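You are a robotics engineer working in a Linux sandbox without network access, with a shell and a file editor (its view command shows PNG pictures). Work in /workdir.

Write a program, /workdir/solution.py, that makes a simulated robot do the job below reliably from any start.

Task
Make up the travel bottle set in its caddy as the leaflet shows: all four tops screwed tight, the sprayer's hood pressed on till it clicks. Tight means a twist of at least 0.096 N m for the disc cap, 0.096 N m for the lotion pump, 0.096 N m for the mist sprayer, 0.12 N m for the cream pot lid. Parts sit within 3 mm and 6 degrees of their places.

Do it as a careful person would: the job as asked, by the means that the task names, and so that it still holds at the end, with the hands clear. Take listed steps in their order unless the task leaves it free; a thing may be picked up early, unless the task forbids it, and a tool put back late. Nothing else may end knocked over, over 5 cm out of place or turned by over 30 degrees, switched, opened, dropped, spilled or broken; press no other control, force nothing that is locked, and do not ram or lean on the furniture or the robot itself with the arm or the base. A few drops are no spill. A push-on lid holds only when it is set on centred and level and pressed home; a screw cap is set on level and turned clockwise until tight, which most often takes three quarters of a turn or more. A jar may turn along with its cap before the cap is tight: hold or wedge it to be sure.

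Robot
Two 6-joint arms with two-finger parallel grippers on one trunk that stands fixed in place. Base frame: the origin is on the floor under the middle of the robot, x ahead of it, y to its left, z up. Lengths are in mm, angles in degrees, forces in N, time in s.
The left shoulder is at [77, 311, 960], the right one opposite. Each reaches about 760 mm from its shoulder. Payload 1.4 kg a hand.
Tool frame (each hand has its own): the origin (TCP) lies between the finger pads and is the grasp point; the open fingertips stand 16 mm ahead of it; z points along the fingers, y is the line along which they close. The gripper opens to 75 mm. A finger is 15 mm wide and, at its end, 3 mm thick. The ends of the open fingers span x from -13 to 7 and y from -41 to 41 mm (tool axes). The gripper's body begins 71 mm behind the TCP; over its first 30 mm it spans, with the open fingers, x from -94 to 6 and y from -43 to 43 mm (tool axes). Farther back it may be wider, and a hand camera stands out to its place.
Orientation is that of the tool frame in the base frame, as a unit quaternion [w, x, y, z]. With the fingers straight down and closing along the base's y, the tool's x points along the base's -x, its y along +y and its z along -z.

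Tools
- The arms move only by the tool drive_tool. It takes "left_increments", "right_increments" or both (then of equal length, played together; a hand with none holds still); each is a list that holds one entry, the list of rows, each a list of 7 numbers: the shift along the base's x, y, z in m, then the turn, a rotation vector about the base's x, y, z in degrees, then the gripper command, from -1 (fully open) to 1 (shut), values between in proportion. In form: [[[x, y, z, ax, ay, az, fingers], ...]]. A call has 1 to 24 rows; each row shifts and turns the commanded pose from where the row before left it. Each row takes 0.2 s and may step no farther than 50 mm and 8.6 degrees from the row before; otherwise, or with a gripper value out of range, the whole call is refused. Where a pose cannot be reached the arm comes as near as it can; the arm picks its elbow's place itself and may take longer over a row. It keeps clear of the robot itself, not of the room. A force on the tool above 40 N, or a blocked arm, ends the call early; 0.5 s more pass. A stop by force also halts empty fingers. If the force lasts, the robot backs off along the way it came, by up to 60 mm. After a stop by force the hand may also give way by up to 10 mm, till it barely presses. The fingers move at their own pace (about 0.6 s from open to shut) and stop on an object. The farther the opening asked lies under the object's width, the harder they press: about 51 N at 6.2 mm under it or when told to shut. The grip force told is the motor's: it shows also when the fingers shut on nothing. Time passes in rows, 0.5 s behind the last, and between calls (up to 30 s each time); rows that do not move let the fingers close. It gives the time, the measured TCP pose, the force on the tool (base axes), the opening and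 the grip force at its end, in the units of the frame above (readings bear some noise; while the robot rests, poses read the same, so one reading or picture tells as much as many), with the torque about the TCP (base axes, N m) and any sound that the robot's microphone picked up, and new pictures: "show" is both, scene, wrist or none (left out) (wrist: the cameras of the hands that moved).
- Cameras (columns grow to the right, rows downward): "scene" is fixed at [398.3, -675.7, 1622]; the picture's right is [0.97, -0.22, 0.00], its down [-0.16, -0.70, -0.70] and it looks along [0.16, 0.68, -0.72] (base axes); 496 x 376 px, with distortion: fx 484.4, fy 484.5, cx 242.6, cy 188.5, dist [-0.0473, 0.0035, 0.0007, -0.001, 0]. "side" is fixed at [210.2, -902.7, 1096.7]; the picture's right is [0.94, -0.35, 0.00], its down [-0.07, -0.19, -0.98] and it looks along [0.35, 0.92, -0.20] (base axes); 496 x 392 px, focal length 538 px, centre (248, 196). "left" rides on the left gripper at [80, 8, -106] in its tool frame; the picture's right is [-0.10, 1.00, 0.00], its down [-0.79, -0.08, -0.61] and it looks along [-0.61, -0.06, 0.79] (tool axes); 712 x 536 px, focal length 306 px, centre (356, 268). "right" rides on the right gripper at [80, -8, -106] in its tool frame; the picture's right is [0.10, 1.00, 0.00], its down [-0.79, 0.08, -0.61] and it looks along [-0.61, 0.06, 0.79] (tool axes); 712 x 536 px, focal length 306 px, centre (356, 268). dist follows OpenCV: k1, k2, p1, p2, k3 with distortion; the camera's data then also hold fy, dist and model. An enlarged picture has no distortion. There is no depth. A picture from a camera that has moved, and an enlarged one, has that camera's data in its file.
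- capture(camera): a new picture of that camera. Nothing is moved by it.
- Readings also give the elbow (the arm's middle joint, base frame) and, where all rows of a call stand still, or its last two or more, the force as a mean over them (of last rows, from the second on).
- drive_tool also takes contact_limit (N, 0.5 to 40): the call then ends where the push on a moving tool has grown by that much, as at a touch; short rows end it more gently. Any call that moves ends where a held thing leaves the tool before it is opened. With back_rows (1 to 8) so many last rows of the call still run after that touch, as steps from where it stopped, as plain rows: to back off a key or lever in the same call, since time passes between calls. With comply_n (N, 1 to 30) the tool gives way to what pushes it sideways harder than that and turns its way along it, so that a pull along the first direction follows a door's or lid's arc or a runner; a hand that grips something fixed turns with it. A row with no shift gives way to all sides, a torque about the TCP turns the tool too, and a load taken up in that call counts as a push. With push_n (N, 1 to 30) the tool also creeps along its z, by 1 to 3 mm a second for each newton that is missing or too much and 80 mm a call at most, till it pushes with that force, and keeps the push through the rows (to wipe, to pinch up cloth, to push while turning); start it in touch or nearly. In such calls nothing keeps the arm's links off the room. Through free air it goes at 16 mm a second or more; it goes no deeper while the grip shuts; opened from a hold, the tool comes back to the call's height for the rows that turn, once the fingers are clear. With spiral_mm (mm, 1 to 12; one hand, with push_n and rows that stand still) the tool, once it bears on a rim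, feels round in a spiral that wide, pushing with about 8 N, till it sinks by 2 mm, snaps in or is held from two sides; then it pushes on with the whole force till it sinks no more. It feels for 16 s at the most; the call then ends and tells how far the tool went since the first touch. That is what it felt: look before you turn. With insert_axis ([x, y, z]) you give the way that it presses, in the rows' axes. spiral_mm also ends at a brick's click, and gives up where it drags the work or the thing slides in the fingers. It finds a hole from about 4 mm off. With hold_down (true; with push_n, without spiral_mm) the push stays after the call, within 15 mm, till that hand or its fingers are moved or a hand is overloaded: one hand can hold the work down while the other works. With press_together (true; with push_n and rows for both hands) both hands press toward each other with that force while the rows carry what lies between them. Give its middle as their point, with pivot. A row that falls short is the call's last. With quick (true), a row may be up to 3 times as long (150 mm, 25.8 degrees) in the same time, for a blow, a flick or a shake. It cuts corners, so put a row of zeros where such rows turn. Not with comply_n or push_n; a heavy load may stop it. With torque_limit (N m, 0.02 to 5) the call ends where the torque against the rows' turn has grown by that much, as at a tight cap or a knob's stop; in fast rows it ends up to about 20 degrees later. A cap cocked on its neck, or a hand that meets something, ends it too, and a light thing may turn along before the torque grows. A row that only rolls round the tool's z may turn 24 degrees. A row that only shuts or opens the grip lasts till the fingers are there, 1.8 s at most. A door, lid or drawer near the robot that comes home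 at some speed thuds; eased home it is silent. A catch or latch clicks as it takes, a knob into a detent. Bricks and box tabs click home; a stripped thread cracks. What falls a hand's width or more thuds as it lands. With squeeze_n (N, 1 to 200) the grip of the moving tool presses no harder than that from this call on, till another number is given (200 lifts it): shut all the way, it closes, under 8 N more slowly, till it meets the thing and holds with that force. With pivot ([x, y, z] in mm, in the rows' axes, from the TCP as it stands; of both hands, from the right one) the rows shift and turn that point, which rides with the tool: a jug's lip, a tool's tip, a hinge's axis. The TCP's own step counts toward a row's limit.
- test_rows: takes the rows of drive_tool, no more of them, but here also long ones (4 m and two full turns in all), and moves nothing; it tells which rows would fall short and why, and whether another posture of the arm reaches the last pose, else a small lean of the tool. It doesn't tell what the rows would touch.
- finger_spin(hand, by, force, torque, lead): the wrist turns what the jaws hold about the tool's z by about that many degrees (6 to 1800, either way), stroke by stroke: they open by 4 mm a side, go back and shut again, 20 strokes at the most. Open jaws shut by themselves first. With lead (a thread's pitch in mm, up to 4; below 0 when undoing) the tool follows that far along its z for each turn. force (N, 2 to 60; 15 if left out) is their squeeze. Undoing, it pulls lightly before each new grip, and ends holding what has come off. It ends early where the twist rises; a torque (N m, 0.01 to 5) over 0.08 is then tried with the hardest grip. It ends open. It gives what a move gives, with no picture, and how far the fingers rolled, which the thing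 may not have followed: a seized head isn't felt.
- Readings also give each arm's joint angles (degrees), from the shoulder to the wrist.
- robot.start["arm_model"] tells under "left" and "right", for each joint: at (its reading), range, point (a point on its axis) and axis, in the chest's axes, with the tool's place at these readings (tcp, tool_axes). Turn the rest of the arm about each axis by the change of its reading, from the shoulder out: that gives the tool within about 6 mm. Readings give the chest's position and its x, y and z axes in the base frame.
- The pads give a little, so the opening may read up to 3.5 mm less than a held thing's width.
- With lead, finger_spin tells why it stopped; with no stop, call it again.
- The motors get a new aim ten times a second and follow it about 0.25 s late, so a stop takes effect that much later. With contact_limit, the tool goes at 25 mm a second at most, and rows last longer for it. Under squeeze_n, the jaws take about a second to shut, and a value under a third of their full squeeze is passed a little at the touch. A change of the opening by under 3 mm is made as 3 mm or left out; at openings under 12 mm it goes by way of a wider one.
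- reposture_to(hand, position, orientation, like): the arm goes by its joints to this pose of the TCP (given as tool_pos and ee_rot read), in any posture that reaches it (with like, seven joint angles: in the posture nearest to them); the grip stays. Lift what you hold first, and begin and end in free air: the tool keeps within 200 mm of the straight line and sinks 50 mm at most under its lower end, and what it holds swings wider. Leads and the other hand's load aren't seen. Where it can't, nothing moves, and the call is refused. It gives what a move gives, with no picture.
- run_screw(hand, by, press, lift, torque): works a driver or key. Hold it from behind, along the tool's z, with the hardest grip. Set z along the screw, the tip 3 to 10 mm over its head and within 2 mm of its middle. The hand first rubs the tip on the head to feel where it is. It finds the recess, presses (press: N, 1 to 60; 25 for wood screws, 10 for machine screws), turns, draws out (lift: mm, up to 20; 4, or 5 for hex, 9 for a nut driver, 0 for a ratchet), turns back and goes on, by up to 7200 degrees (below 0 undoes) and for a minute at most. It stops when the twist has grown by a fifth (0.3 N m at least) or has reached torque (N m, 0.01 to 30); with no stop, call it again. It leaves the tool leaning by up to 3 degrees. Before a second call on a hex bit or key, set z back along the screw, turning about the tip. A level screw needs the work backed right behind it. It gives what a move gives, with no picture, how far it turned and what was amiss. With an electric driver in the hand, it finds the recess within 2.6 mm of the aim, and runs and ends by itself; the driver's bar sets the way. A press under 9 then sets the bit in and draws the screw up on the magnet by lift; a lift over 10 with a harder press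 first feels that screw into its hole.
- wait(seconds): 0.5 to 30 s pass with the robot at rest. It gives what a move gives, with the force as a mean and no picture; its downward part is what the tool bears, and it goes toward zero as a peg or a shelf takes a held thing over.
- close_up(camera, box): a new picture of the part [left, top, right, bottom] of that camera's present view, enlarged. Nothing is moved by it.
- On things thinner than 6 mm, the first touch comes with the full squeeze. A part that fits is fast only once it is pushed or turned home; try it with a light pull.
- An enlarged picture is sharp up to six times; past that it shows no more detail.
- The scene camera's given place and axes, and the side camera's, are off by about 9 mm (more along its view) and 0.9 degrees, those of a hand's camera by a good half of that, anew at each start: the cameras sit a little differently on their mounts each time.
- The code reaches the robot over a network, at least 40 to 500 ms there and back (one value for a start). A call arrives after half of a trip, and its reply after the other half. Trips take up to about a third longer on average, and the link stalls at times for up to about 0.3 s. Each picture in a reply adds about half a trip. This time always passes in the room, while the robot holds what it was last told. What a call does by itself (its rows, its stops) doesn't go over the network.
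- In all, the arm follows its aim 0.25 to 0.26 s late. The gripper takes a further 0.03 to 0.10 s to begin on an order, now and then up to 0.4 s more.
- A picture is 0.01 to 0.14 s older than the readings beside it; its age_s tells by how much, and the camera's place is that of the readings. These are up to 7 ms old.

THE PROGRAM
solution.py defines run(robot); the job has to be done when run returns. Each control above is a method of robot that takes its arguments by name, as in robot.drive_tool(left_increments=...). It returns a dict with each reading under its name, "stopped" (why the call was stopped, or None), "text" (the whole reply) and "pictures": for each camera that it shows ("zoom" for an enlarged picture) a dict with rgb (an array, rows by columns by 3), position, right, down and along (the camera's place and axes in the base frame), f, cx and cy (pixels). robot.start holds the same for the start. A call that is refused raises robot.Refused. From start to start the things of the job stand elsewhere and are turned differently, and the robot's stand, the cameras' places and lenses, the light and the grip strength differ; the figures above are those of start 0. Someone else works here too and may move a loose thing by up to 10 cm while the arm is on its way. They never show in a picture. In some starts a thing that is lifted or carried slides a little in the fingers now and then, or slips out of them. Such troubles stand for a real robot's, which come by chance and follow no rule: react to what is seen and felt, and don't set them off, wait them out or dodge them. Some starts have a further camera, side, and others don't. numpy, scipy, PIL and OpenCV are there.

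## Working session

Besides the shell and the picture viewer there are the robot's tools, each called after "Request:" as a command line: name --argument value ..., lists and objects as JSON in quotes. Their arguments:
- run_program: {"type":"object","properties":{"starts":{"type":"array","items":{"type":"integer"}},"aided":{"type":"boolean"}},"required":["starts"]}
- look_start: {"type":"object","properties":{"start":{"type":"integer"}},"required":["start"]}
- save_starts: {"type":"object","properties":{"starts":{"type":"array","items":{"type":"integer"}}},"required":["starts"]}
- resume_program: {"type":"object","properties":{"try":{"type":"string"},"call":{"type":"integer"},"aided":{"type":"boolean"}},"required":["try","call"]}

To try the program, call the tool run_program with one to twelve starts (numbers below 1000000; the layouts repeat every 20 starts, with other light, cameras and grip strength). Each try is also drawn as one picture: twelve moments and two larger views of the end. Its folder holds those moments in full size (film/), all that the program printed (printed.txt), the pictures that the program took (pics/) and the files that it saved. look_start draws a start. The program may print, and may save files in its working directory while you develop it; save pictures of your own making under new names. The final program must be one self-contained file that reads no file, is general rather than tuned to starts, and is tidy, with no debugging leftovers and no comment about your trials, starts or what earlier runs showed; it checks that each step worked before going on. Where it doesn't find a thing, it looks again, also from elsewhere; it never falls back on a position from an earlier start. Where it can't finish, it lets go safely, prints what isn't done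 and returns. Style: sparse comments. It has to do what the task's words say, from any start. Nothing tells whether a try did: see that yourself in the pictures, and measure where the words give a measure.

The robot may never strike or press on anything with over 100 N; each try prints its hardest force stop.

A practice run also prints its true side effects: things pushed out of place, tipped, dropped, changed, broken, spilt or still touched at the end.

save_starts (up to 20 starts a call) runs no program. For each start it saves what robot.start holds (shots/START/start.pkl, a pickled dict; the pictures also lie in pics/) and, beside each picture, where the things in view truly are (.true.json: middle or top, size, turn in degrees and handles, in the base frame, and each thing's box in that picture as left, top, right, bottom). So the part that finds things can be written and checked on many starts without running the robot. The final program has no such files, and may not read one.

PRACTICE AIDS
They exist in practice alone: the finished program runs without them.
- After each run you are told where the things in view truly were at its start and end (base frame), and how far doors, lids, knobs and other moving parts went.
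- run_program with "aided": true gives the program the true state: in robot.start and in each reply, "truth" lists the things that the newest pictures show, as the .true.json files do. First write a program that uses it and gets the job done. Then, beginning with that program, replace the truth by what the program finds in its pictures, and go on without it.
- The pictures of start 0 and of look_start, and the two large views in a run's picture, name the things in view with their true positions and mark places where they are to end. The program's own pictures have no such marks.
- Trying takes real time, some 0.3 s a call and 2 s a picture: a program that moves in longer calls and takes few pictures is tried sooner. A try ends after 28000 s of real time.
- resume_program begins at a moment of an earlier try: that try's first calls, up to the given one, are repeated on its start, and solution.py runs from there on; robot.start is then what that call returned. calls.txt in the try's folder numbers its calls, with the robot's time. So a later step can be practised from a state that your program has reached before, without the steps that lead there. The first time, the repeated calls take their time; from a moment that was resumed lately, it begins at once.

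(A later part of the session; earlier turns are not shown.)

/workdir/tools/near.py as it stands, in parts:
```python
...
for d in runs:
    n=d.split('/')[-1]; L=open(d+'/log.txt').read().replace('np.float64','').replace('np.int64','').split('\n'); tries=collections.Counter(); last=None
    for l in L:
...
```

Request:
run_program --starts '[200,201,202,203,205,206,208,215]' --aided true

```text
start 200: the program ran to its end; ended at 306 s after 105 calls; force stops 0; side effects: none; picture: runs/033_start200/film.png
truly, at the start (base frame, mm): green refill bottle middle [500.0, 235.0, 792.0], turned -90.0 degrees; orange refill bottle middle [500.0, 160.0, 792.0], turned -90.0 degrees; blue refill bottle middle [500.0, 85.0, 792.0], turned -90.0 degrees; pink cream pot middle [500.0, 5.0, 773.0], turned -90.0 degrees; disc cap middle [490.0, -75.0, 760.0], turned -90.0 degrees; lotion pump middle [656.0, -110.0, 803.0], turned -90.0 degrees; mist sprayer middle [660.0, -185.0, 802.0], turned -90.0 degrees; sprayer hood middle [555.0, -185.0, 761.0], turned 180.0 degrees; cream pot lid middle [480.0, -160.0, 756.0], turned -90.0 degrees; grey work board middle [575.0, 25.0, 777.0], turned -90.0 degrees; hair towel middle [576.0, 576.0, 763.0], its own corners [[556.0, 567.0, 745.0], [682.0, 479.0, 748.0], [667.0, 660.0, 745.0], [465.0, 712.0, 745.0]], 33% lying open
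truly, at the end (base frame, mm): green refill bottle middle [500.0, 235.0, 792.0], turned -90.0 degrees; orange refill bottle middle [500.0, 160.0, 792.0], turned -90.0 degrees; blue refill bottle middle [500.0, 85.0, 792.0], turned -90.0 degrees; pink cream pot middle [500.0, 5.0, 773.0], turned -90.0 degrees; disc cap middle [561.0, 224.0, 761.0], turned -172.0 degrees; lotion pump middle [656.0, -110.0, 803.0], turned -90.0 degrees; mist sprayer middle [660.0, -185.0, 802.0], turned -90.0 degrees; sprayer hood middle [555.0, -185.0, 761.0], turned 180.0 degrees; cream pot lid middle [480.0, -160.0, 756.0], turned -90.0 degrees; hair towel middle [576.0, 576.0, 763.0], its own corners [[556.0, 567.0, 745.0], [682.0, 479.0, 748.0], [667.0, 660.0, 745.0], [465.0, 712.0, 745.0]], 33% lying open; bottle caddy middle [655.0, 110.0, 765.0], turned -90.0 degrees
disc FAILED

start 201: the program ran to its end; ended at 1978 s after 661 calls; force stops 0; side effects: none; picture: runs/033_start201/film.png
truly, at the start (base frame, mm): green refill bottle middle [500.0, 235.0, 792.0], turned -90.0 degrees; orange refill bottle middle [500.0, 160.0, 792.0], turned -90.0 degrees; blue refill bottle middle [500.0, 85.0, 792.0], turned -90.0 degrees; pink cream pot middle [500.0, 5.0, 773.0], turned -90.0 degrees; disc cap middle [490.0, -75.0, 760.0], turned -90.0 degrees; lotion pump middle [656.0, -110.0, 803.0], turned -90.0 degrees; mist sprayer middle [660.0, -185.0, 802.0], turned -90.0 degrees; sprayer hood middle [555.0, -185.0, 761.0], turned 180.0 degrees; cream pot lid middle [480.0, -160.0, 756.0], turned -90.0 degrees; grey work board middle [575.0, 25.0, 777.0], turned -90.0 degrees; bottle caddy middle [655.0, 110.0, 765.0], turned -90.0 degrees
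truly, at the end (base frame, mm): green refill bottle middle [500.0, 235.0, 792.0], turned -89.0 degrees; orange refill bottle middle [466.0, 1.0, 792.0], turned -91.0 degrees; blue refill bottle middle [500.0, 85.0, 792.0], turned -90.0 degrees; pink cream pot middle [540.0, -44.0, 773.0], turned -90.0 degrees; disc cap middle [563.0, 225.0, 761.0], turned 164.0 degrees; lotion pump middle [656.0, -110.0, 803.0], turned -90.0 degrees; mist sprayer middle [660.0, -186.0, 802.0], turned -90.0 degrees; sprayer hood middle [466.0, -149.0, 761.0], turned 22.0 degrees; cream pot lid middle [503.0, -213.0, 756.0], turned -161.0 degrees; hair towel middle [576.0, 576.0, 763.0], its own corners [[556.0, 567.0, 745.0], [682.0, 479.0, 748.0], [667.0, 660.0, 745.0], [465.0, 712.0, 745.0]], 33% lying open
hood 0->0; disc FAILED; pot ?->0; orange 90->0; lid FAILED; hood FAILED

start 202: the program ran to its end; ended at 1832 s after 622 calls; force stops 0; side effects: none; picture: runs/033_start202/film.png
truly, at the start (base frame, mm): green refill bottle middle [500.0, 235.0, 792.0], turned -90.0 degrees; orange refill bottle middle [500.0, 160.0, 792.0], turned -90.0 degrees; blue refill bottle middle [500.0, 85.0, 792.0], turned -90.0 degrees; pink cream pot middle [500.0, 5.0, 773.0], turned -90.0 degrees; disc cap middle [490.0, -75.0, 760.0], turned -90.0 degrees; lotion pump middle [656.0, -110.0, 803.0], turned -90.0 degrees; mist sprayer middle [660.0, -185.0, 802.0], turned -90.0 degrees; sprayer hood middle [555.0, -185.0, 761.0], turned 180.0 degrees; cream pot lid middle [480.0, -160.0, 756.0], turned -90.0 degrees; bottle caddy middle [655.0, 110.0, 765.0], turned -90.0 degrees; grey work board middle [575.0, 25.0, 777.0], turned -90.0 degrees
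truly, at the end (base frame, mm): green refill bottle middle [499.0, 233.0, 765.0], turned -49.0 degrees; orange refill bottle middle [500.0, 160.0, 792.0], turned -90.0 degrees; blue refill bottle middle [500.0, 85.0, 792.0], turned -90.0 degrees; pink cream pot middle [465.0, -25.0, 773.0], turned -90.0 degrees; disc cap middle [565.0, -49.0, 760.0], turned 7.0 degrees; lotion pump middle [656.0, -110.0, 803.0], turned -90.0 degrees; mist sprayer middle [660.0, -185.0, 802.0], turned -90.0 degrees; sprayer hood middle [566.0, 149.0, 761.0], turned -165.0 degrees; cream pot lid middle [574.0, 242.0, 756.0], turned 10.0 degrees; hair towel middle [576.0, 576.0, 763.0], its own corners [[556.0, 567.0, 745.0], [682.0, 479.0, 748.0], [667.0, 660.0, 745.0], [465.0, 712.0, 745.0]], 33% lying open; bottle caddy middle [655.0, 110.0, 765.0], turned -90.0 degrees
hood 180->0; disc ?->0; green FAILED; pot 90->0; lid FAILED; hood 0->0

start 203: the program ran to its end; ended at 2107 s after 713 calls; force stops 0; side effects: none; picture: runs/033_start203/film.png
truly, at the start (base frame, mm): green refill bottle middle [500.0, 235.0, 792.0], turned -90.0 degrees; orange refill bottle middle [500.0, 160.0, 792.0], turned -90.0 degrees; blue refill bottle middle [500.0, 85.0, 792.0], turned -90.0 degrees; pink cream pot middle [500.0, 5.0, 773.0], turned -90.0 degrees; disc cap middle [490.0, -75.0, 760.0], turned -90.0 degrees; lotion pump middle [656.0, -110.0, 803.0], turned -90.0 degrees; mist sprayer middle [660.0, -185.0, 802.0], turned -90.0 degrees; sprayer hood middle [555.0, -185.0, 761.0], turned 180.0 degrees; cream pot lid middle [480.0, -160.0, 756.0], turned -90.0 degrees; hair towel middle [576.0, 576.0, 763.0], its own corners [[556.0, 567.0,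 745.0], [682.0, 479.0, 748.0], [667.0, 660.0, 745.0], [465.0, 712.0, 745.0]], 33% lying open
truly, at the end (base frame, mm): green refill bottle middle [500.0, 235.0, 792.0], turned -90.0 degrees; orange refill bottle middle [570.0, -100.0, 792.0], turned 180.0 degrees; blue refill bottle middle [500.0, 85.0, 792.0], turned -90.0 degrees; pink cream pot middle [464.0, 1.0, 773.0], turned -165.0 degrees; disc cap middle [514.0, 186.0, 760.0], turned 0.0 degrees; lotion pump middle [656.0, -110.0, 803.0], turned -90.0 degrees; mist sprayer middle [660.0, -185.0, 802.0], turned -90.0 degrees; sprayer hood middle [565.0, -182.0, 761.0], turned 104.0 degrees; cream pot lid middle [481.0, -138.0, 756.0], turned -147.0 degrees; hair towel middle [576.0, 576.0, 763.0], its own corners [[556.0, 567.0, 745.0], [682.0, 479.0, 748.0], [667.0, 660.0, 745.0], [465.0, 712.0, 745.0]], 33% lying open; bottle caddy middle [655.0, 110.0, 765.0], turned -90.0 degrees
orange 90->0; pot 90->0; hood ?->0; lid 0->0; disc FAILED; hood ?->0

start 205: the program ran to its end; ended at 698 s after 275 calls; force stops 0; side effects: none; picture: runs/033_start205/film.png
truly, at the start (base frame, mm): green refill bottle middle [500.0, 235.0, 792.0], turned -90.0 degrees; orange refill bottle middle [500.0, 160.0, 792.0], turned -90.0 degrees; blue refill bottle middle [500.0, 85.0, 792.0], turned -90.0 degrees; pink cream pot middle [500.0, 5.0, 773.0], turned -90.0 degrees; disc cap middle [490.0, -75.0, 760.0], turned -90.0 degrees; lotion pump middle [656.0, -110.0, 803.0], turned -90.0 degrees; mist sprayer middle [660.0, -185.0, 802.0], turned -90.0 degrees; sprayer hood middle [555.0, -185.0, 761.0], turned 180.0 degrees; cream pot lid middle [480.0, -160.0, 756.0], turned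 -90.0 degrees; grey work board middle [575.0, 25.0, 777.0], turned -90.0 degrees; bottle caddy middle [655.0, 110.0, 765.0], turned -90.0 degrees
truly, at the end (base frame, mm): green refill bottle middle [500.0, 235.0, 792.0], turned -88.0 degrees; orange refill bottle middle [500.0, 160.0, 792.0], turned -90.0 degrees; blue refill bottle middle [464.0, 100.0, 765.0], turned -30.0 degrees; pink cream pot middle [563.0, 237.0, 769.0], turned 7.0 degrees; disc cap middle [490.0, -75.0, 760.0], turned -90.0 degrees; lotion pump middle [656.0, -110.0, 803.0], turned -90.0 degrees; mist sprayer middle [660.0, -185.0, 802.0], turned -90.0 degrees; sprayer hood middle [555.0, -185.0, 761.0], turned 180.0 degrees; cream pot lid middle [509.0, -184.0, 756.0], turned -149.0 degrees; hair towel middle [576.0, 576.0, 763.0], its own corners [[556.0, 567.0, 745.0], [682.0, 479.0, 748.0], [667.0, 660.0, 745.0], [465.0, 712.0, 745.0]], 33% lying open; bottle caddy middle [655.0, 110.0, 765.0], turned -90.0 degrees
lid FAILED; pot FAILED; blue FAILED

start 206: the program ran to its end; ended at 706 s after 254 calls; force stops 0; side effects: none; picture: runs/033_start206/film.png
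truly, at the start (base frame, mm): green refill bottle middle [500.0, 235.0, 792.0], turned -90.0 degrees; orange refill bottle middle [500.0, 160.0, 792.0], turned -90.0 degrees; blue refill bottle middle [500.0, 85.0, 792.0], turned -90.0 degrees; pink cream pot middle [500.0, 5.0, 773.0], turned -90.0 degrees; disc cap middle [490.0, -75.0, 760.0], turned -90.0 degrees; lotion pump middle [656.0, -110.0, 803.0], turned -90.0 degrees; mist sprayer middle [660.0, -185.0, 802.0], turned -90.0 degrees; sprayer hood middle [555.0, -185.0, 761.0], turned 180.0 degrees; cream pot lid middle [480.0, -160.0, 756.0], turned -90.0 degrees; bottle caddy middle [655.0, 110.0, 765.0], turned -90.0 degrees; grey work board middle [575.0, 25.0, 777.0], turned -90.0 degrees
truly, at the end (base frame, mm): green refill bottle middle [500.0, 235.0, 792.0], turned -90.0 degrees; orange refill bottle middle [500.0, 160.0, 792.0], turned -90.0 degrees; blue refill bottle middle [500.0, 85.0, 792.0], turned -90.0 degrees; pink cream pot middle [574.0, 118.0, 769.0], turned -19.0 degrees; disc cap middle [467.0, -126.0, 761.0], turned -169.0 degrees; lotion pump middle [656.0, -110.0, 803.0], turned -90.0 degrees; mist sprayer middle [660.0, -185.0, 802.0], turned -90.0 degrees; sprayer hood middle [555.0, -185.0, 761.0], turned 180.0 degrees; cream pot lid middle [492.0, -187.0, 756.0], turned -159.0 degrees; grey work board middle [575.0, 25.0, 777.0], turned -90.0 degrees; bottle caddy middle [655.0, 110.0, 765.0], turned -90.0 degrees; hair towel middle [576.0, 576.0, 763.0], its own corners [[556.0, 567.0, 745.0], [682.0, 479.0, 748.0], [667.0, 660.0, 745.0], [465.0, 712.0, 745.0]], 33% lying open
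The right hand is not clear: no clear way for the right arm.
lid FAILED; pot FAILED; disc FAILED

start 208: the program ran to its end; ended at 2164 s after 720 calls; force stops 0; side effects: none; picture: runs/033_start208/film.png
truly, at the start (base frame, mm): green refill bottle middle [500.0, 235.0, 792.0], turned -90.0 degrees; orange refill bottle middle [500.0, 160.0, 792.0], turned -90.0 degrees; blue refill bottle middle [500.0, 85.0, 792.0], turned -90.0 degrees; pink cream pot middle [500.0, 5.0, 773.0], turned -90.0 degrees; disc cap middle [490.0, -75.0, 760.0], turned -90.0 degrees; lotion pump middle [656.0, -110.0, 803.0], turned -90.0 degrees; mist sprayer middle [660.0, -185.0, 802.0], turned -90.0 degrees; sprayer hood middle [555.0, -185.0, 761.0], turned 180.0 degrees; cream pot lid middle [480.0, -160.0, 756.0], turned -90.0 degrees; grey work board middle [575.0, 25.0, 777.0], turned -90.0 degrees; bottle caddy middle [655.0, 110.0, 765.0], turned -90.0 degrees
truly, at the end (base frame, mm): green refill bottle middle [518.0, -27.0, 792.0], turned -90.0 degrees; orange refill bottle middle [497.0, 150.0, 792.0], turned -71.0 degrees; blue refill bottle middle [500.0, 85.0, 792.0], turned -90.0 degrees; pink cream pot middle [563.0, 140.0, 769.0], turned -3.0 degrees; disc cap middle [566.0, 200.0, 760.0], turned 167.0 degrees; lotion pump middle [656.0, -110.0, 803.0], turned -90.0 degrees; mist sprayer middle [660.0, -185.0, 802.0], turned -90.0 degrees; sprayer hood middle [563.0, -136.0, 761.0], turned -49.0 degrees; cream pot lid middle [483.0, -163.0, 756.0], turned -30.0 degrees; hair towel middle [576.0, 576.0, 763.0], its own corners [[556.0, 567.0, 745.0], [682.0, 479.0, 748.0], [667.0, 660.0, 745.0], [465.0, 712.0, 745.0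]], 33% lying open
hood ?->0; lid 0->0; disc ?->0; pot FAILED; green 90->0

start 215: the program ran to its end; ended at 963 s after 385 calls; force stops 0; side effects: tb hood is still touched; picture: runs/033_start215/film.png
truly, at the start (base frame, mm): green refill bottle middle [500.0, 235.0, 792.0], turned -90.0 degrees; orange refill bottle middle [500.0, 160.0, 792.0], turned -90.0 degrees; blue refill bottle middle [500.0, 85.0, 792.0], turned -90.0 degrees; pink cream pot middle [500.0, 5.0, 773.0], turned -90.0 degrees; disc cap middle [490.0, -75.0, 760.0], turned -90.0 degrees; lotion pump middle [656.0, -110.0, 803.0], turned -90.0 degrees; mist sprayer middle [660.0, -185.0, 802.0], turned -90.0 degrees; sprayer hood middle [555.0, -185.0, 761.0], turned 180.0 degrees; cream pot lid middle [480.0, -160.0, 756.0], turned -90.0 degrees; hair towel middle [576.0, 576.0, 763.0], its own corners [[556.0, 567.0, 745.0], [682.0, 479.0, 748.0], [667.0, 660.0, 745.0], [465.0, 712.0, 745.0]], 33% lying open
truly, at the end (base frame, mm): green refill bottle middle [500.0, 235.0, 792.0], turned -90.0 degrees; orange refill bottle middle [510.0, 161.0, 765.0], turned -60.0 degrees; blue refill bottle middle [500.0, 85.0, 792.0], turned -90.0 degrees; pink cream pot middle [532.0, 0.0, 773.0], turned -90.0 degrees; disc cap middle [563.0, -120.0, 760.0], turned -94.0 degrees; lotion pump middle [656.0, -110.0, 803.0], turned -90.0 degrees; mist sprayer middle [660.0, -185.0, 802.0], turned -90.0 degrees; sprayer hood middle [372.0, 98.0, 925.0], turned 162.0 degrees; cream pot lid middle [464.0, -76.0, 756.0], turned -89.0 degrees; grey work board middle [575.0, 25.0, 777.0], turned -90.0 degrees; bottle caddy middle [655.0, 110.0, 765.0], turned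 -90.0 degrees
The left hand is not clear: the left arm was stopped: out of reach.
The right hand is not clear: the right arm was stopped: out of reach.
pot 90->0; orange FAILED; disc ?->0; lid 0->0; hood ?->0; hood FAILED; blue FAILED; disc FAILED
```

```bash
cd /workdir; for s in 200 201 202 203; do echo == $s; grep -E "^(TRIAL|TOPPLE|FOUND|CHEAT|RIGHTING|DOWN|TROUBLE|INVERT|no pick|DROPPED|SLID)|stopped:.*[a-z]{5}" runs/033_start$s/log.txt | grep -v "stopped: None" | sed 's/np.int64//g; s/np.float64//g' | cut -c1-110 | uniq; done
```

```text
== 200
TRIAL disc
TOPPLE disc left 30 [-10.  75.   0.] 51
FOUND disc lean 180 dir 35 true (180, -6.0, [568.0, 136.0, 760.0]) [-0.7 -0.2  0.2]
RIGHTING disc 180 left (84, -34)
DOWN disc left [-10. 200.   0.] 90 4 heading -84 tilt 56
TROUBLE disc no clear way for the left arm
== 201
TRIAL hood
TOPPLE hood right 50 [ -10. -125.    0.] 66
FOUND hood lean 90 dir 85 true (90, 174.0, [553.0, -106.0, 761.0]) [ 1.2  0.3 -0. ]
INVERT hood
SLID hood [-0.89  0.87  0.48  1.9   2.34  0.04]
DOWN hood right [ -35. -150.    0.] 180 4 heading -45 tilt 52
FOUND hood lean 180 dir -132 true (0, -176.0, [540.0, -126.0, 761.0]) [-0.   0.7 -0.3]
CHEAT
TRIAL disc
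TOPPLE disc left 50 [-10. 125.   0.] 71
FOUND disc lean 180 dir -90 true (180, 28.0, [566.0, 181.0, 760.0]) [-0.2 -0.2  0.2]
RIGHTING disc 180 left (84, -34)
DOWN disc left [-10. 200.   0.] 104 4 heading -82 tilt 48
FOUND disc lean 90 dir -86 true (90, -172.0, [566.0, 238.0, 761.0]) [-0.4 -1.  -0.2]
RIGHTING disc 90 left (-84, 20)
DOWN disc left [-10. 200.   0.] 90 4 heading -105 tilt 23
TROUBLE disc no clear way for the left arm
FOUND disc lean 90 dir 72 true (90, 164.0, [563.0, 225.0, 761.0]) [-0.  -0.1 -0.2]
RIGHTING disc 90 left (-107, 26)
TROUBLE disc no clear way for the left arm
RIGHTING disc 90 left (-106, 26)
TROUBLE disc no clear way for the left arm
TRIAL pot
TROUBLE pot the pot is not where it was
FOUND pot lean 0 dir -1 true (0, -90.0, [540.0, -44.0, 773.0]) [ 0.9 -0.2  0.5]
TRIAL orange
TOPPLE orange left 30 [-10.  50.   0.] 57
FOUND orange lean 90 dir 89 true (90, -1.0, [565.0, 97.0, 765.0]) [-0.2  0.2  0.2]
RIGHTING orange 90 left (89, -22)
DOWN orange left [-110.  -25.    0.] 0 0 heading -0 tilt 68
FOUND orange lean 0 dir -43 true (0, -91.0, [466.0, 1.0, 792.0]) [-0.1 -0.3  0.4]
TRIAL lid
TOPPLE lid right 50 [ -85. -200.    0.] 65
FOUND lid lean 180 dir 1 true (180, -161.0, [503.0, -213.0, 756.0]) [ 0.7 -0.2  0.2]
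TROUBLE lid the lid has fallen over and could not be stood up
TRIAL hood
TOPPLE hood right 50 [ -35. -150.    0.] 62
FOUND hood lean 90 dir 91 true (90, 180.0, [534.0, -135.0, 761.0]) [ 0.2 -0.  -0. ]
INVERT hood
TROUBLE hood no clear way for the right arm
RIGHTING hood 90 left (-90, 50)
SLID hood [-0.03 -0.4  -5.24 -0.03  0.02  0.  ]
SLID hood [  0.11  -0.9    9.73 -13.11  -0.37   0.26]
DOWN hood left [-10.  50.   0.] 7 4 heading 90 tilt -35
FOUND hood lean 180 dir -146 true (180, 45.0, [566.0, 78.0, 761.0]) [ 0.1  0.6 -0.3]
RIGHTING hood 180 left (84, -34)
DOWN hood left [-110.  150.    0.] 90 4 heading 54 tilt 56
FOUND hood lean 90 dir -125 true (90, -36.0, [464.0, 176.0, 761.0]) [-0.5 -0.1 -0. ]
RIGHTING hood 90 left (-128, -40)
DOWN hood left [-110. -150.    0.] 0 0 heading 0 tilt 50
FOUND hood lean 180 dir -46 true (180, 141.0, [464.0, -126.0, 761.0]) [ 0.9 -0.2 -0.3]
RIGHTING hood 180 right (84, 56)
DOWN hood right [-110. -175.    0.] -90 4 heading -68 tilt -34
TROUBLE hood no clear way for the right arm
FOUND hood lean 90 dir -68 true (90, 22.0, [466.0, -149.0, 761.0]) [ 0.5 -1.8  0. ]
RIGHTING hood 90 right (-68, -28)
TROUBLE hood no clear way for the right arm
TRIAL orange
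== 202
TRIAL hood
TOPPLE hood right 50 [ -10. -200.    0.] 70
FOUND hood lean 180 dir 167 true (180, -88.0, [565.0, -208.0, 761.0]) [-0.1  0.4 -0.3]
RIGHTING hood 180 right (-84, -40)
DOWN hood right [ -35. -150.    0.] 90 4 heading 93 tilt 50
FOUND hood lean 90 dir 92 true (90, 2.0, [543.0, -125.0, 761.0]) [-0.1  0.1  0. ]
RIGHTING hood 90 right (92, 14)
DOWN hood right [ -35. -150.    0.] 90 4 heading -75 tilt 14
FOUND hood lean 90 dir 106 true (90, -165.0, [539.0, -126.0, 761.0]) [0.2 1.8 0. ]
RIGHTING hood 90 right (105, -10)
DOWN hood right [ -35. -150.    0.] 90 4 heading -74 tilt -7
FOUND hood lean 90 dir 107 true (90, 16.0, [539.0, -126.0, 761.0]) [-0.1  0.3  0. ]
RIGHTING hood 90 right (106, -10)
DOWN hood right [ -10. -150.    0.] 21 4 heading 75 tilt 58
FOUND hood lean 180 dir -176 true (0, -94.0, [561.0, -135.0, 761.0]) [-0.1  0.6 -0.3]
CHEAT
TRIAL disc
TOPPLE disc right 30 [ -35. -100.    0.] 61
FOUND disc lean 90 dir -86 true (90, -175.0, [539.0, -84.0, 761.0]) [ 0.6 -0.  -0.2]
RIGHTING disc 90 right (96, 50)
TROUBLE disc no clear way for the right arm
DOWN disc right [-10. -75.   0.] 0 4 heading -90 tilt -40
FOUND disc lean 0 dir 87 true (0, 7.0, [565.0, -49.0, 760.0]) [ 0.4 -0.8  0.2]
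TRIAL green
TOPPLE green left 50 [-85. 200.   0.] 64
FOUND green lean 90 dir 40 true (90, -49.0, [499.0, 233.0, 765.0]) [0.5 0.2 0.2]
RIGHTING green 90 left (41, -16)
TROUBLE green no clear way for the left arm
RIGHTING green 90 left (41, -16)
TROUBLE green no clear way for the left arm
RIGHTING green 90 left (41, -16)
TROUBLE green no clear way for the left arm
TRIAL pot
TOPPLE pot right 50 [-85. -50.   0.] 56
FOUND pot lean 90 dir -68 true (90, -159.0, [497.0, -42.0, 769.0]) [-0.3  0.4  0.2]
RIGHTING pot 90 right (-69, -28)
DOWN pot right [-110.  -50.    0.] 0 4 heading 0 tilt 62
FOUND pot lean 0 dir -112 true (0, -90.0, [465.0, -25.0, 773.0]) [0.2 0.2 0.4]
TRIAL lid
TOPPLE lid left 50 [-10. 175.   0.] 73
FOUND lid lean 180 dir -124 true (180, 6.0, [562.0, 236.0, 756.0]) [0.7 0.1 0.2]
TROUBLE lid the lid has fallen over and could not be stood up
TRIAL hood
TOPPLE hood left 50 [-10.  75.   0.] 63
FOUND hood lean 90 dir -95 true (90, -5.0, [566.0, 108.0, 761.0]) [-0.3 -0.1 -0. ]
INVERT hood
DOWN hood left [-10. 125.   0.] 180 4 heading -89 tilt 56
FOUND hood lean 180 dir -101 true (0, -165.0, [566.0, 149.0, 761.0]) [-0.7 -0.2 -0.3]
CHEAT
TRIAL blue
== 203
TRIAL orange
TOPPLE orange left 20 [-85. 125.   0.] -57
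FOUND orange lean 90 dir -176 true (90, -87.0, [472.0, 151.0, 765.0]) [-0.3  0.4  0.2]
RIGHTING orange 90 right (5, 44)
DOWN orange right [ -10. -125.    0.] 0 0 heading -89 tilt -46
FOUND orange lean 0 dir 56 true (0, 180.0, [570.0, -100.0, 792.0]) [0.1 0.4 0.4]
TRIAL pot
TOPPLE pot right 20 [-35.   0.   0.] -49
FOUND pot lean 90 dir -137 true (90, -48.0, [526.0, 11.0, 769.0]) [-0.4 -0.6  0.2]
RIGHTING pot 90 right (43, 50)
DOWN pot right [-110.  -25.    0.] 0 0 heading -74 tilt -40
FOUND pot lean 0 dir 11 true (0, -165.0, [464.0, 1.0, 773.0]) [ 0.  -0.5  0.5]
TRIAL hood
TOPPLE hood right 50 [ -10. -200.    0.] 57
FOUND hood lean 90 dir 87 true (90, 174.0, [563.0, -185.0, 761.0]) [ 0.5  0.8 -0. ]
RIGHTING hood 90 right (89, 50)
DOWN hood right [ -10. -200.    0.] 104 4 heading 91 tilt 43
FOUND hood lean 90 dir 92 true (90, -180.0, [564.0, -179.0, 761.0]) [ 0.6  0.5 -0. ]
RIGHTING hood 90 right (93, 50)
DOWN hood right [ -10. -200.    0.] 104 4 heading 90 tilt 44
FOUND hood lean 90 dir 92 true (90, 179.0, [564.0, -179.0, 761.0]) [ 1.   0.7 -0. ]
RIGHTING hood 90 right (95, 50)
TROUBLE hood no clear way for the right arm
RIGHTING hood 90 right (90, 50)
DOWN hood right [ -10. -200.    0.] 90 4 heading 91 tilt 50
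FOUND hood lean 90 dir 93 true (90, 180.0, [568.0, -178.0, 761.0]) [ 0.   0.5 -0. ]
RIGHTING hood 90 right (96, 44)
TROUBLE hood the hood is not where it was
FOUND hood lean 90 dir 123 true (90, 34.0, [495.0, -217.0, 761.0]) [ 0.5  0.4 -0. ]
RIGHTING hood 90 right (-55, 50)
DOWN hood right [ -10. -200.    0.] 0 0 heading -89 tilt -41
FOUND hood lean 180 dir 1 true (0, 49.0, [566.0, -174.0, 761.0]) [-0.3 -0.1 -0.3]
CHEAT
TRIAL lid
TOPPLE lid right 50 [ -85. -175.    0.] 58
FOUND lid lean 0 dir -137 true (0, -147.0, [481.0, -138.0, 756.0]) [0.1 0.4 0.2]
TRIAL disc
TOPPLE disc left 50 [-60. 125.   0.] 54
FOUND disc lean 180 dir 164 true (180, 0.0, [514.0, 186.0, 760.0]) [-0.3 -0.7  0.2]
TROUBLE disc the disc has fallen over and could not be stood up
TRIAL hood
TOPPLE hood right 50 [ -35. -200.    0.] 56
FOUND hood lean 90 dir 103 true (90, 11.0, [550.0, -184.0, 761.0]) [-0.4  0.7 -0. ]
RIGHTING hood 90 right (-78, 32)
TROUBLE hood no clear way for the right arm
RIGHTING hood 90 right (-77, 32)
DOWN hood right [ -10. -200.    0.] -14 4 heading -89 tilt -45
FOUND hood lean 180 dir 62 true (180, 77.0, [564.0, -180.0, 761.0]) [ 0.7  0.  -0.3]
RIGHTING hood 180 right (84, 44)
SLID hood [0.   0.31 1.03 3.24 0.24 0.05]
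DOWN hood right [ -35. -200.    0.] -90 4 heading -85 tilt -43
FOUND hood lean 90 dir 94 true (90, -176.0, [541.0, -176.0, 761.0]) [ 0.9 -0.3 -0. ]
RIGHTING hood 90 right (-85, 20)
TROUBLE hood no clear way for the right arm
RIGHTING hood 90 right (-85, 20)
DOWN hood right [ -10. -200.    0.] -21 4 heading -90 tilt -48
FOUND hood lean 180 dir 15 true (0, 104.0, [565.0, -182.0, 761.0]) [-0.5  1.1 -0.3]
CHEAT
TRIAL orange
```

```bash
cd /workdir && for s in 205 206 208 215; do echo == $s; grep -E "^(TRIAL|RIGHTING|DOWN|TROUBLE|no pick|DROPPED|SLID)|stopped:.*[a-z]{5}" runs/033_start$s/log.txt | grep -v "stopped: None" | sed 's/np.int64//g; s/np.float64//g' | cut -c1-100 | uniq; done; grep -h "^FOUND" runs/033_*/log.txt | awk '{gsub(/[(,]/,"",$8); if ($3=="lean") print $2, "est", $4, "true", $8; else print}' | sort | uniq -c
```

```text
== 205
TRIAL lid
TROUBLE lid the lid has fallen over and could not be stood up
TRIAL pot
TROUBLE pot the pot has fallen over and could not be stood up
TRIAL blue
RIGHTING blue 90 left (79, 8)
DOWN blue left [-110.   75.    0.] 90 4 heading 60 tilt 8
RIGHTING blue 90 left (60, 38)
DOWN blue left [-110.   75.    0.] 90 4 heading 60 tilt 38
TROUBLE blue no clear way for the left arm
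== 206
TRIAL lid
TROUBLE lid the lid has fallen over and could not be stood up
TRIAL pot
TROUBLE pot the pot has fallen over and could not be stood up
TRIAL disc
RIGHTING disc 180 right (-84, -34)
TROUBLE disc no clear way for the right arm
DOWN disc right [-110. -150.    0.] 90 4 heading 102 tilt 56
TROUBLE disc no clear way for the right arm
== 208
TRIAL hood
RIGHTING hood 90 right (97, 44)
DOWN hood right [ -35. -150.    0.] 90 4 heading 106 tilt 44
RIGHTING hood 90 right (107, -16)
DOWN hood right [ -10. -150.    0.] 21 4 heading 75 tilt 57
RIGHTING hood 180 right (-84, -34)
TROUBLE hood no clear way for the right arm
DOWN hood right [ -35. -150.    0.] 90 4 heading 102 tilt 56
RIGHTING hood 90 right (102, -10)
DOWN hood right [ -10. -150.    0.] 21 4 heading 75 tilt 59
TRIAL lid
TRIAL disc
SLID disc [-0.18  0.58 -8.91  0.46  0.25 -0.  ]
DOWN disc left [-10. 200.   0.] 180 4 heading 90 tilt -41
RIGHTING disc 180 left (84, -22)
DOWN disc left [-10. 200.   0.] 104 4 heading -86 tilt 49
RIGHTING disc 90 left (-87, 8)
DOWN disc left [-10. 200.   0.] 90 4 heading 90 tilt 8
TROUBLE disc no clear way for the left arm
RIGHTING disc 90 left (-86, 56)
TROUBLE disc no clear way for the left arm
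RIGHTING disc 90 left (-87, 56)
DOWN disc left [-10. 175.   0.] 0 0 heading 90 tilt -34
TRIAL pot
TROUBLE pot no clear way for the left arm
TROUBLE pot the pot has fallen over and could not be stood up
TRIAL green
RIGHTING green 90 left (-87, 14)
DOWN green left [-110.  200.    0.] 90 4 heading 90 tilt 14
RIGHTING green 90 left (91, -40)
DOWN green left [-60. -50.   0.] 0 0 heading 0 tilt 51
TRIAL hood
== 215
TRIAL pot
RIGHTING pot 90 right (-72, -16)
SLID pot [ 0.73  0.16 -2.07  0.15 -3.47  0.25]
DOWN pot right [-35. -25.   0.] 14 4 heading 0 tilt 57
TRIAL orange
TROUBLE orange the orange has fallen over and could not be stood up
TRIAL disc
TROUBLE disc the disc is not where it was
TRIAL lid
DOWN lid left [-110. -100.    0.] 0 0 heading -8 tilt 50
TRIAL hood
  #265 drive_tool stopped: stopped in row 14 (right hand): the held thing left the tool; the command
TROUBLE hood the right arm was stopped: stopped in row 14 (right hand): the held thing left the tool
DROPPED hood
TRIAL hood
SLID hood [ 0.03 -3.78 -6.81 -2.77  0.08  0.06]
TROUBLE hood no place to set the hood down
TROUBLE hood the left arm was stopped: out of reach
TRIAL blue
TROUBLE blue the left arm was stopped: out of reach
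TRIAL disc
TROUBLE disc the left arm was stopped: out of reach
PRINT The left hand is not clear: the left arm was stopped: out of reach.
PRINT The right hand is not clear: the right arm was stopped: out of reach.
      2 blue est 90 true 90
      3 disc est 0 true 0
      5 disc est 180 true 180
      5 disc est 90 true 90
      1 disc est 90 true 94
      1 green est 0 true 0
      3 green est 90 true 90
      7 hood est 180 true 0
      5 hood est 180 true 180
     19 hood est 90 true 90
      2 lid est 0 true 0
      1 lid est 180 true 0
      4 lid est 180 true 180
      3 orange est 0 true 0
      3 orange est 90 true 90
      4 pot est 0 true 0
      6 pot est 90 true 90
```

```bash
cd /workdir; ls; wc -l src/*.py; ls tools; ls /tmp/src_v11
```

```text
frames
pics
runs
shots
solution.py
src
start0
tools
   246 src/a_geo.py
   162 src/b_models.py
   438 src/c_vision.py
   218 src/d_arm.py
   164 src/e_scene.py
   187 src/f_motion.py
   419 src/g_handle.py
   250 src/h_job.py
  2084 total
D.pkl
absent.py
base0.py
bench.py
blk.py
boot.py
bt.py
bt2.py
build.sh
cal.py
cal2.py
cmd.py
cols.pkl
cols.py
crop.py
dev.py
dims.pkl
dims.py
dims2.pkl
dims2.py
draw.py
drop.py
dry.py
dump.py
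elb.py
errm.py
fall.py
fik.py
final.sh
fing.pkl
fing0.py
fing1.py
fit0.py
fit6.py
fit6_0.pkl
fit6_1.pkl
fit6_15.pkl
fit6_16.pkl
fit6_2.pkl
fit6_5.pkl
fit6_8.pkl
fit6_9.pkl
full.py
hold.py
hold.sh
jo.py
kin.py
lag.py
lag2.py
lag3.py
lagd.py
lint.py
lk.py
mem.py
mkframes.py
mont.py
mounts.pkl
near.py
offs.py
passive.py
rep.py
shake.py
shapes_p.py
showdims.py
slid.py
sm.sh
st.py
sub.py
t_boot.py
tk.py
topple.py
x1.py
x10.py
x2.py
x3.py
x4.py
x5.py
x6.py
x7.py
x8.py
x9.py
yaws.py
a_geo.py
b_models.py
c_vision.py
d_arm.py
e_scene.py
f_motion.py
g_handle.py
h_job.py
```

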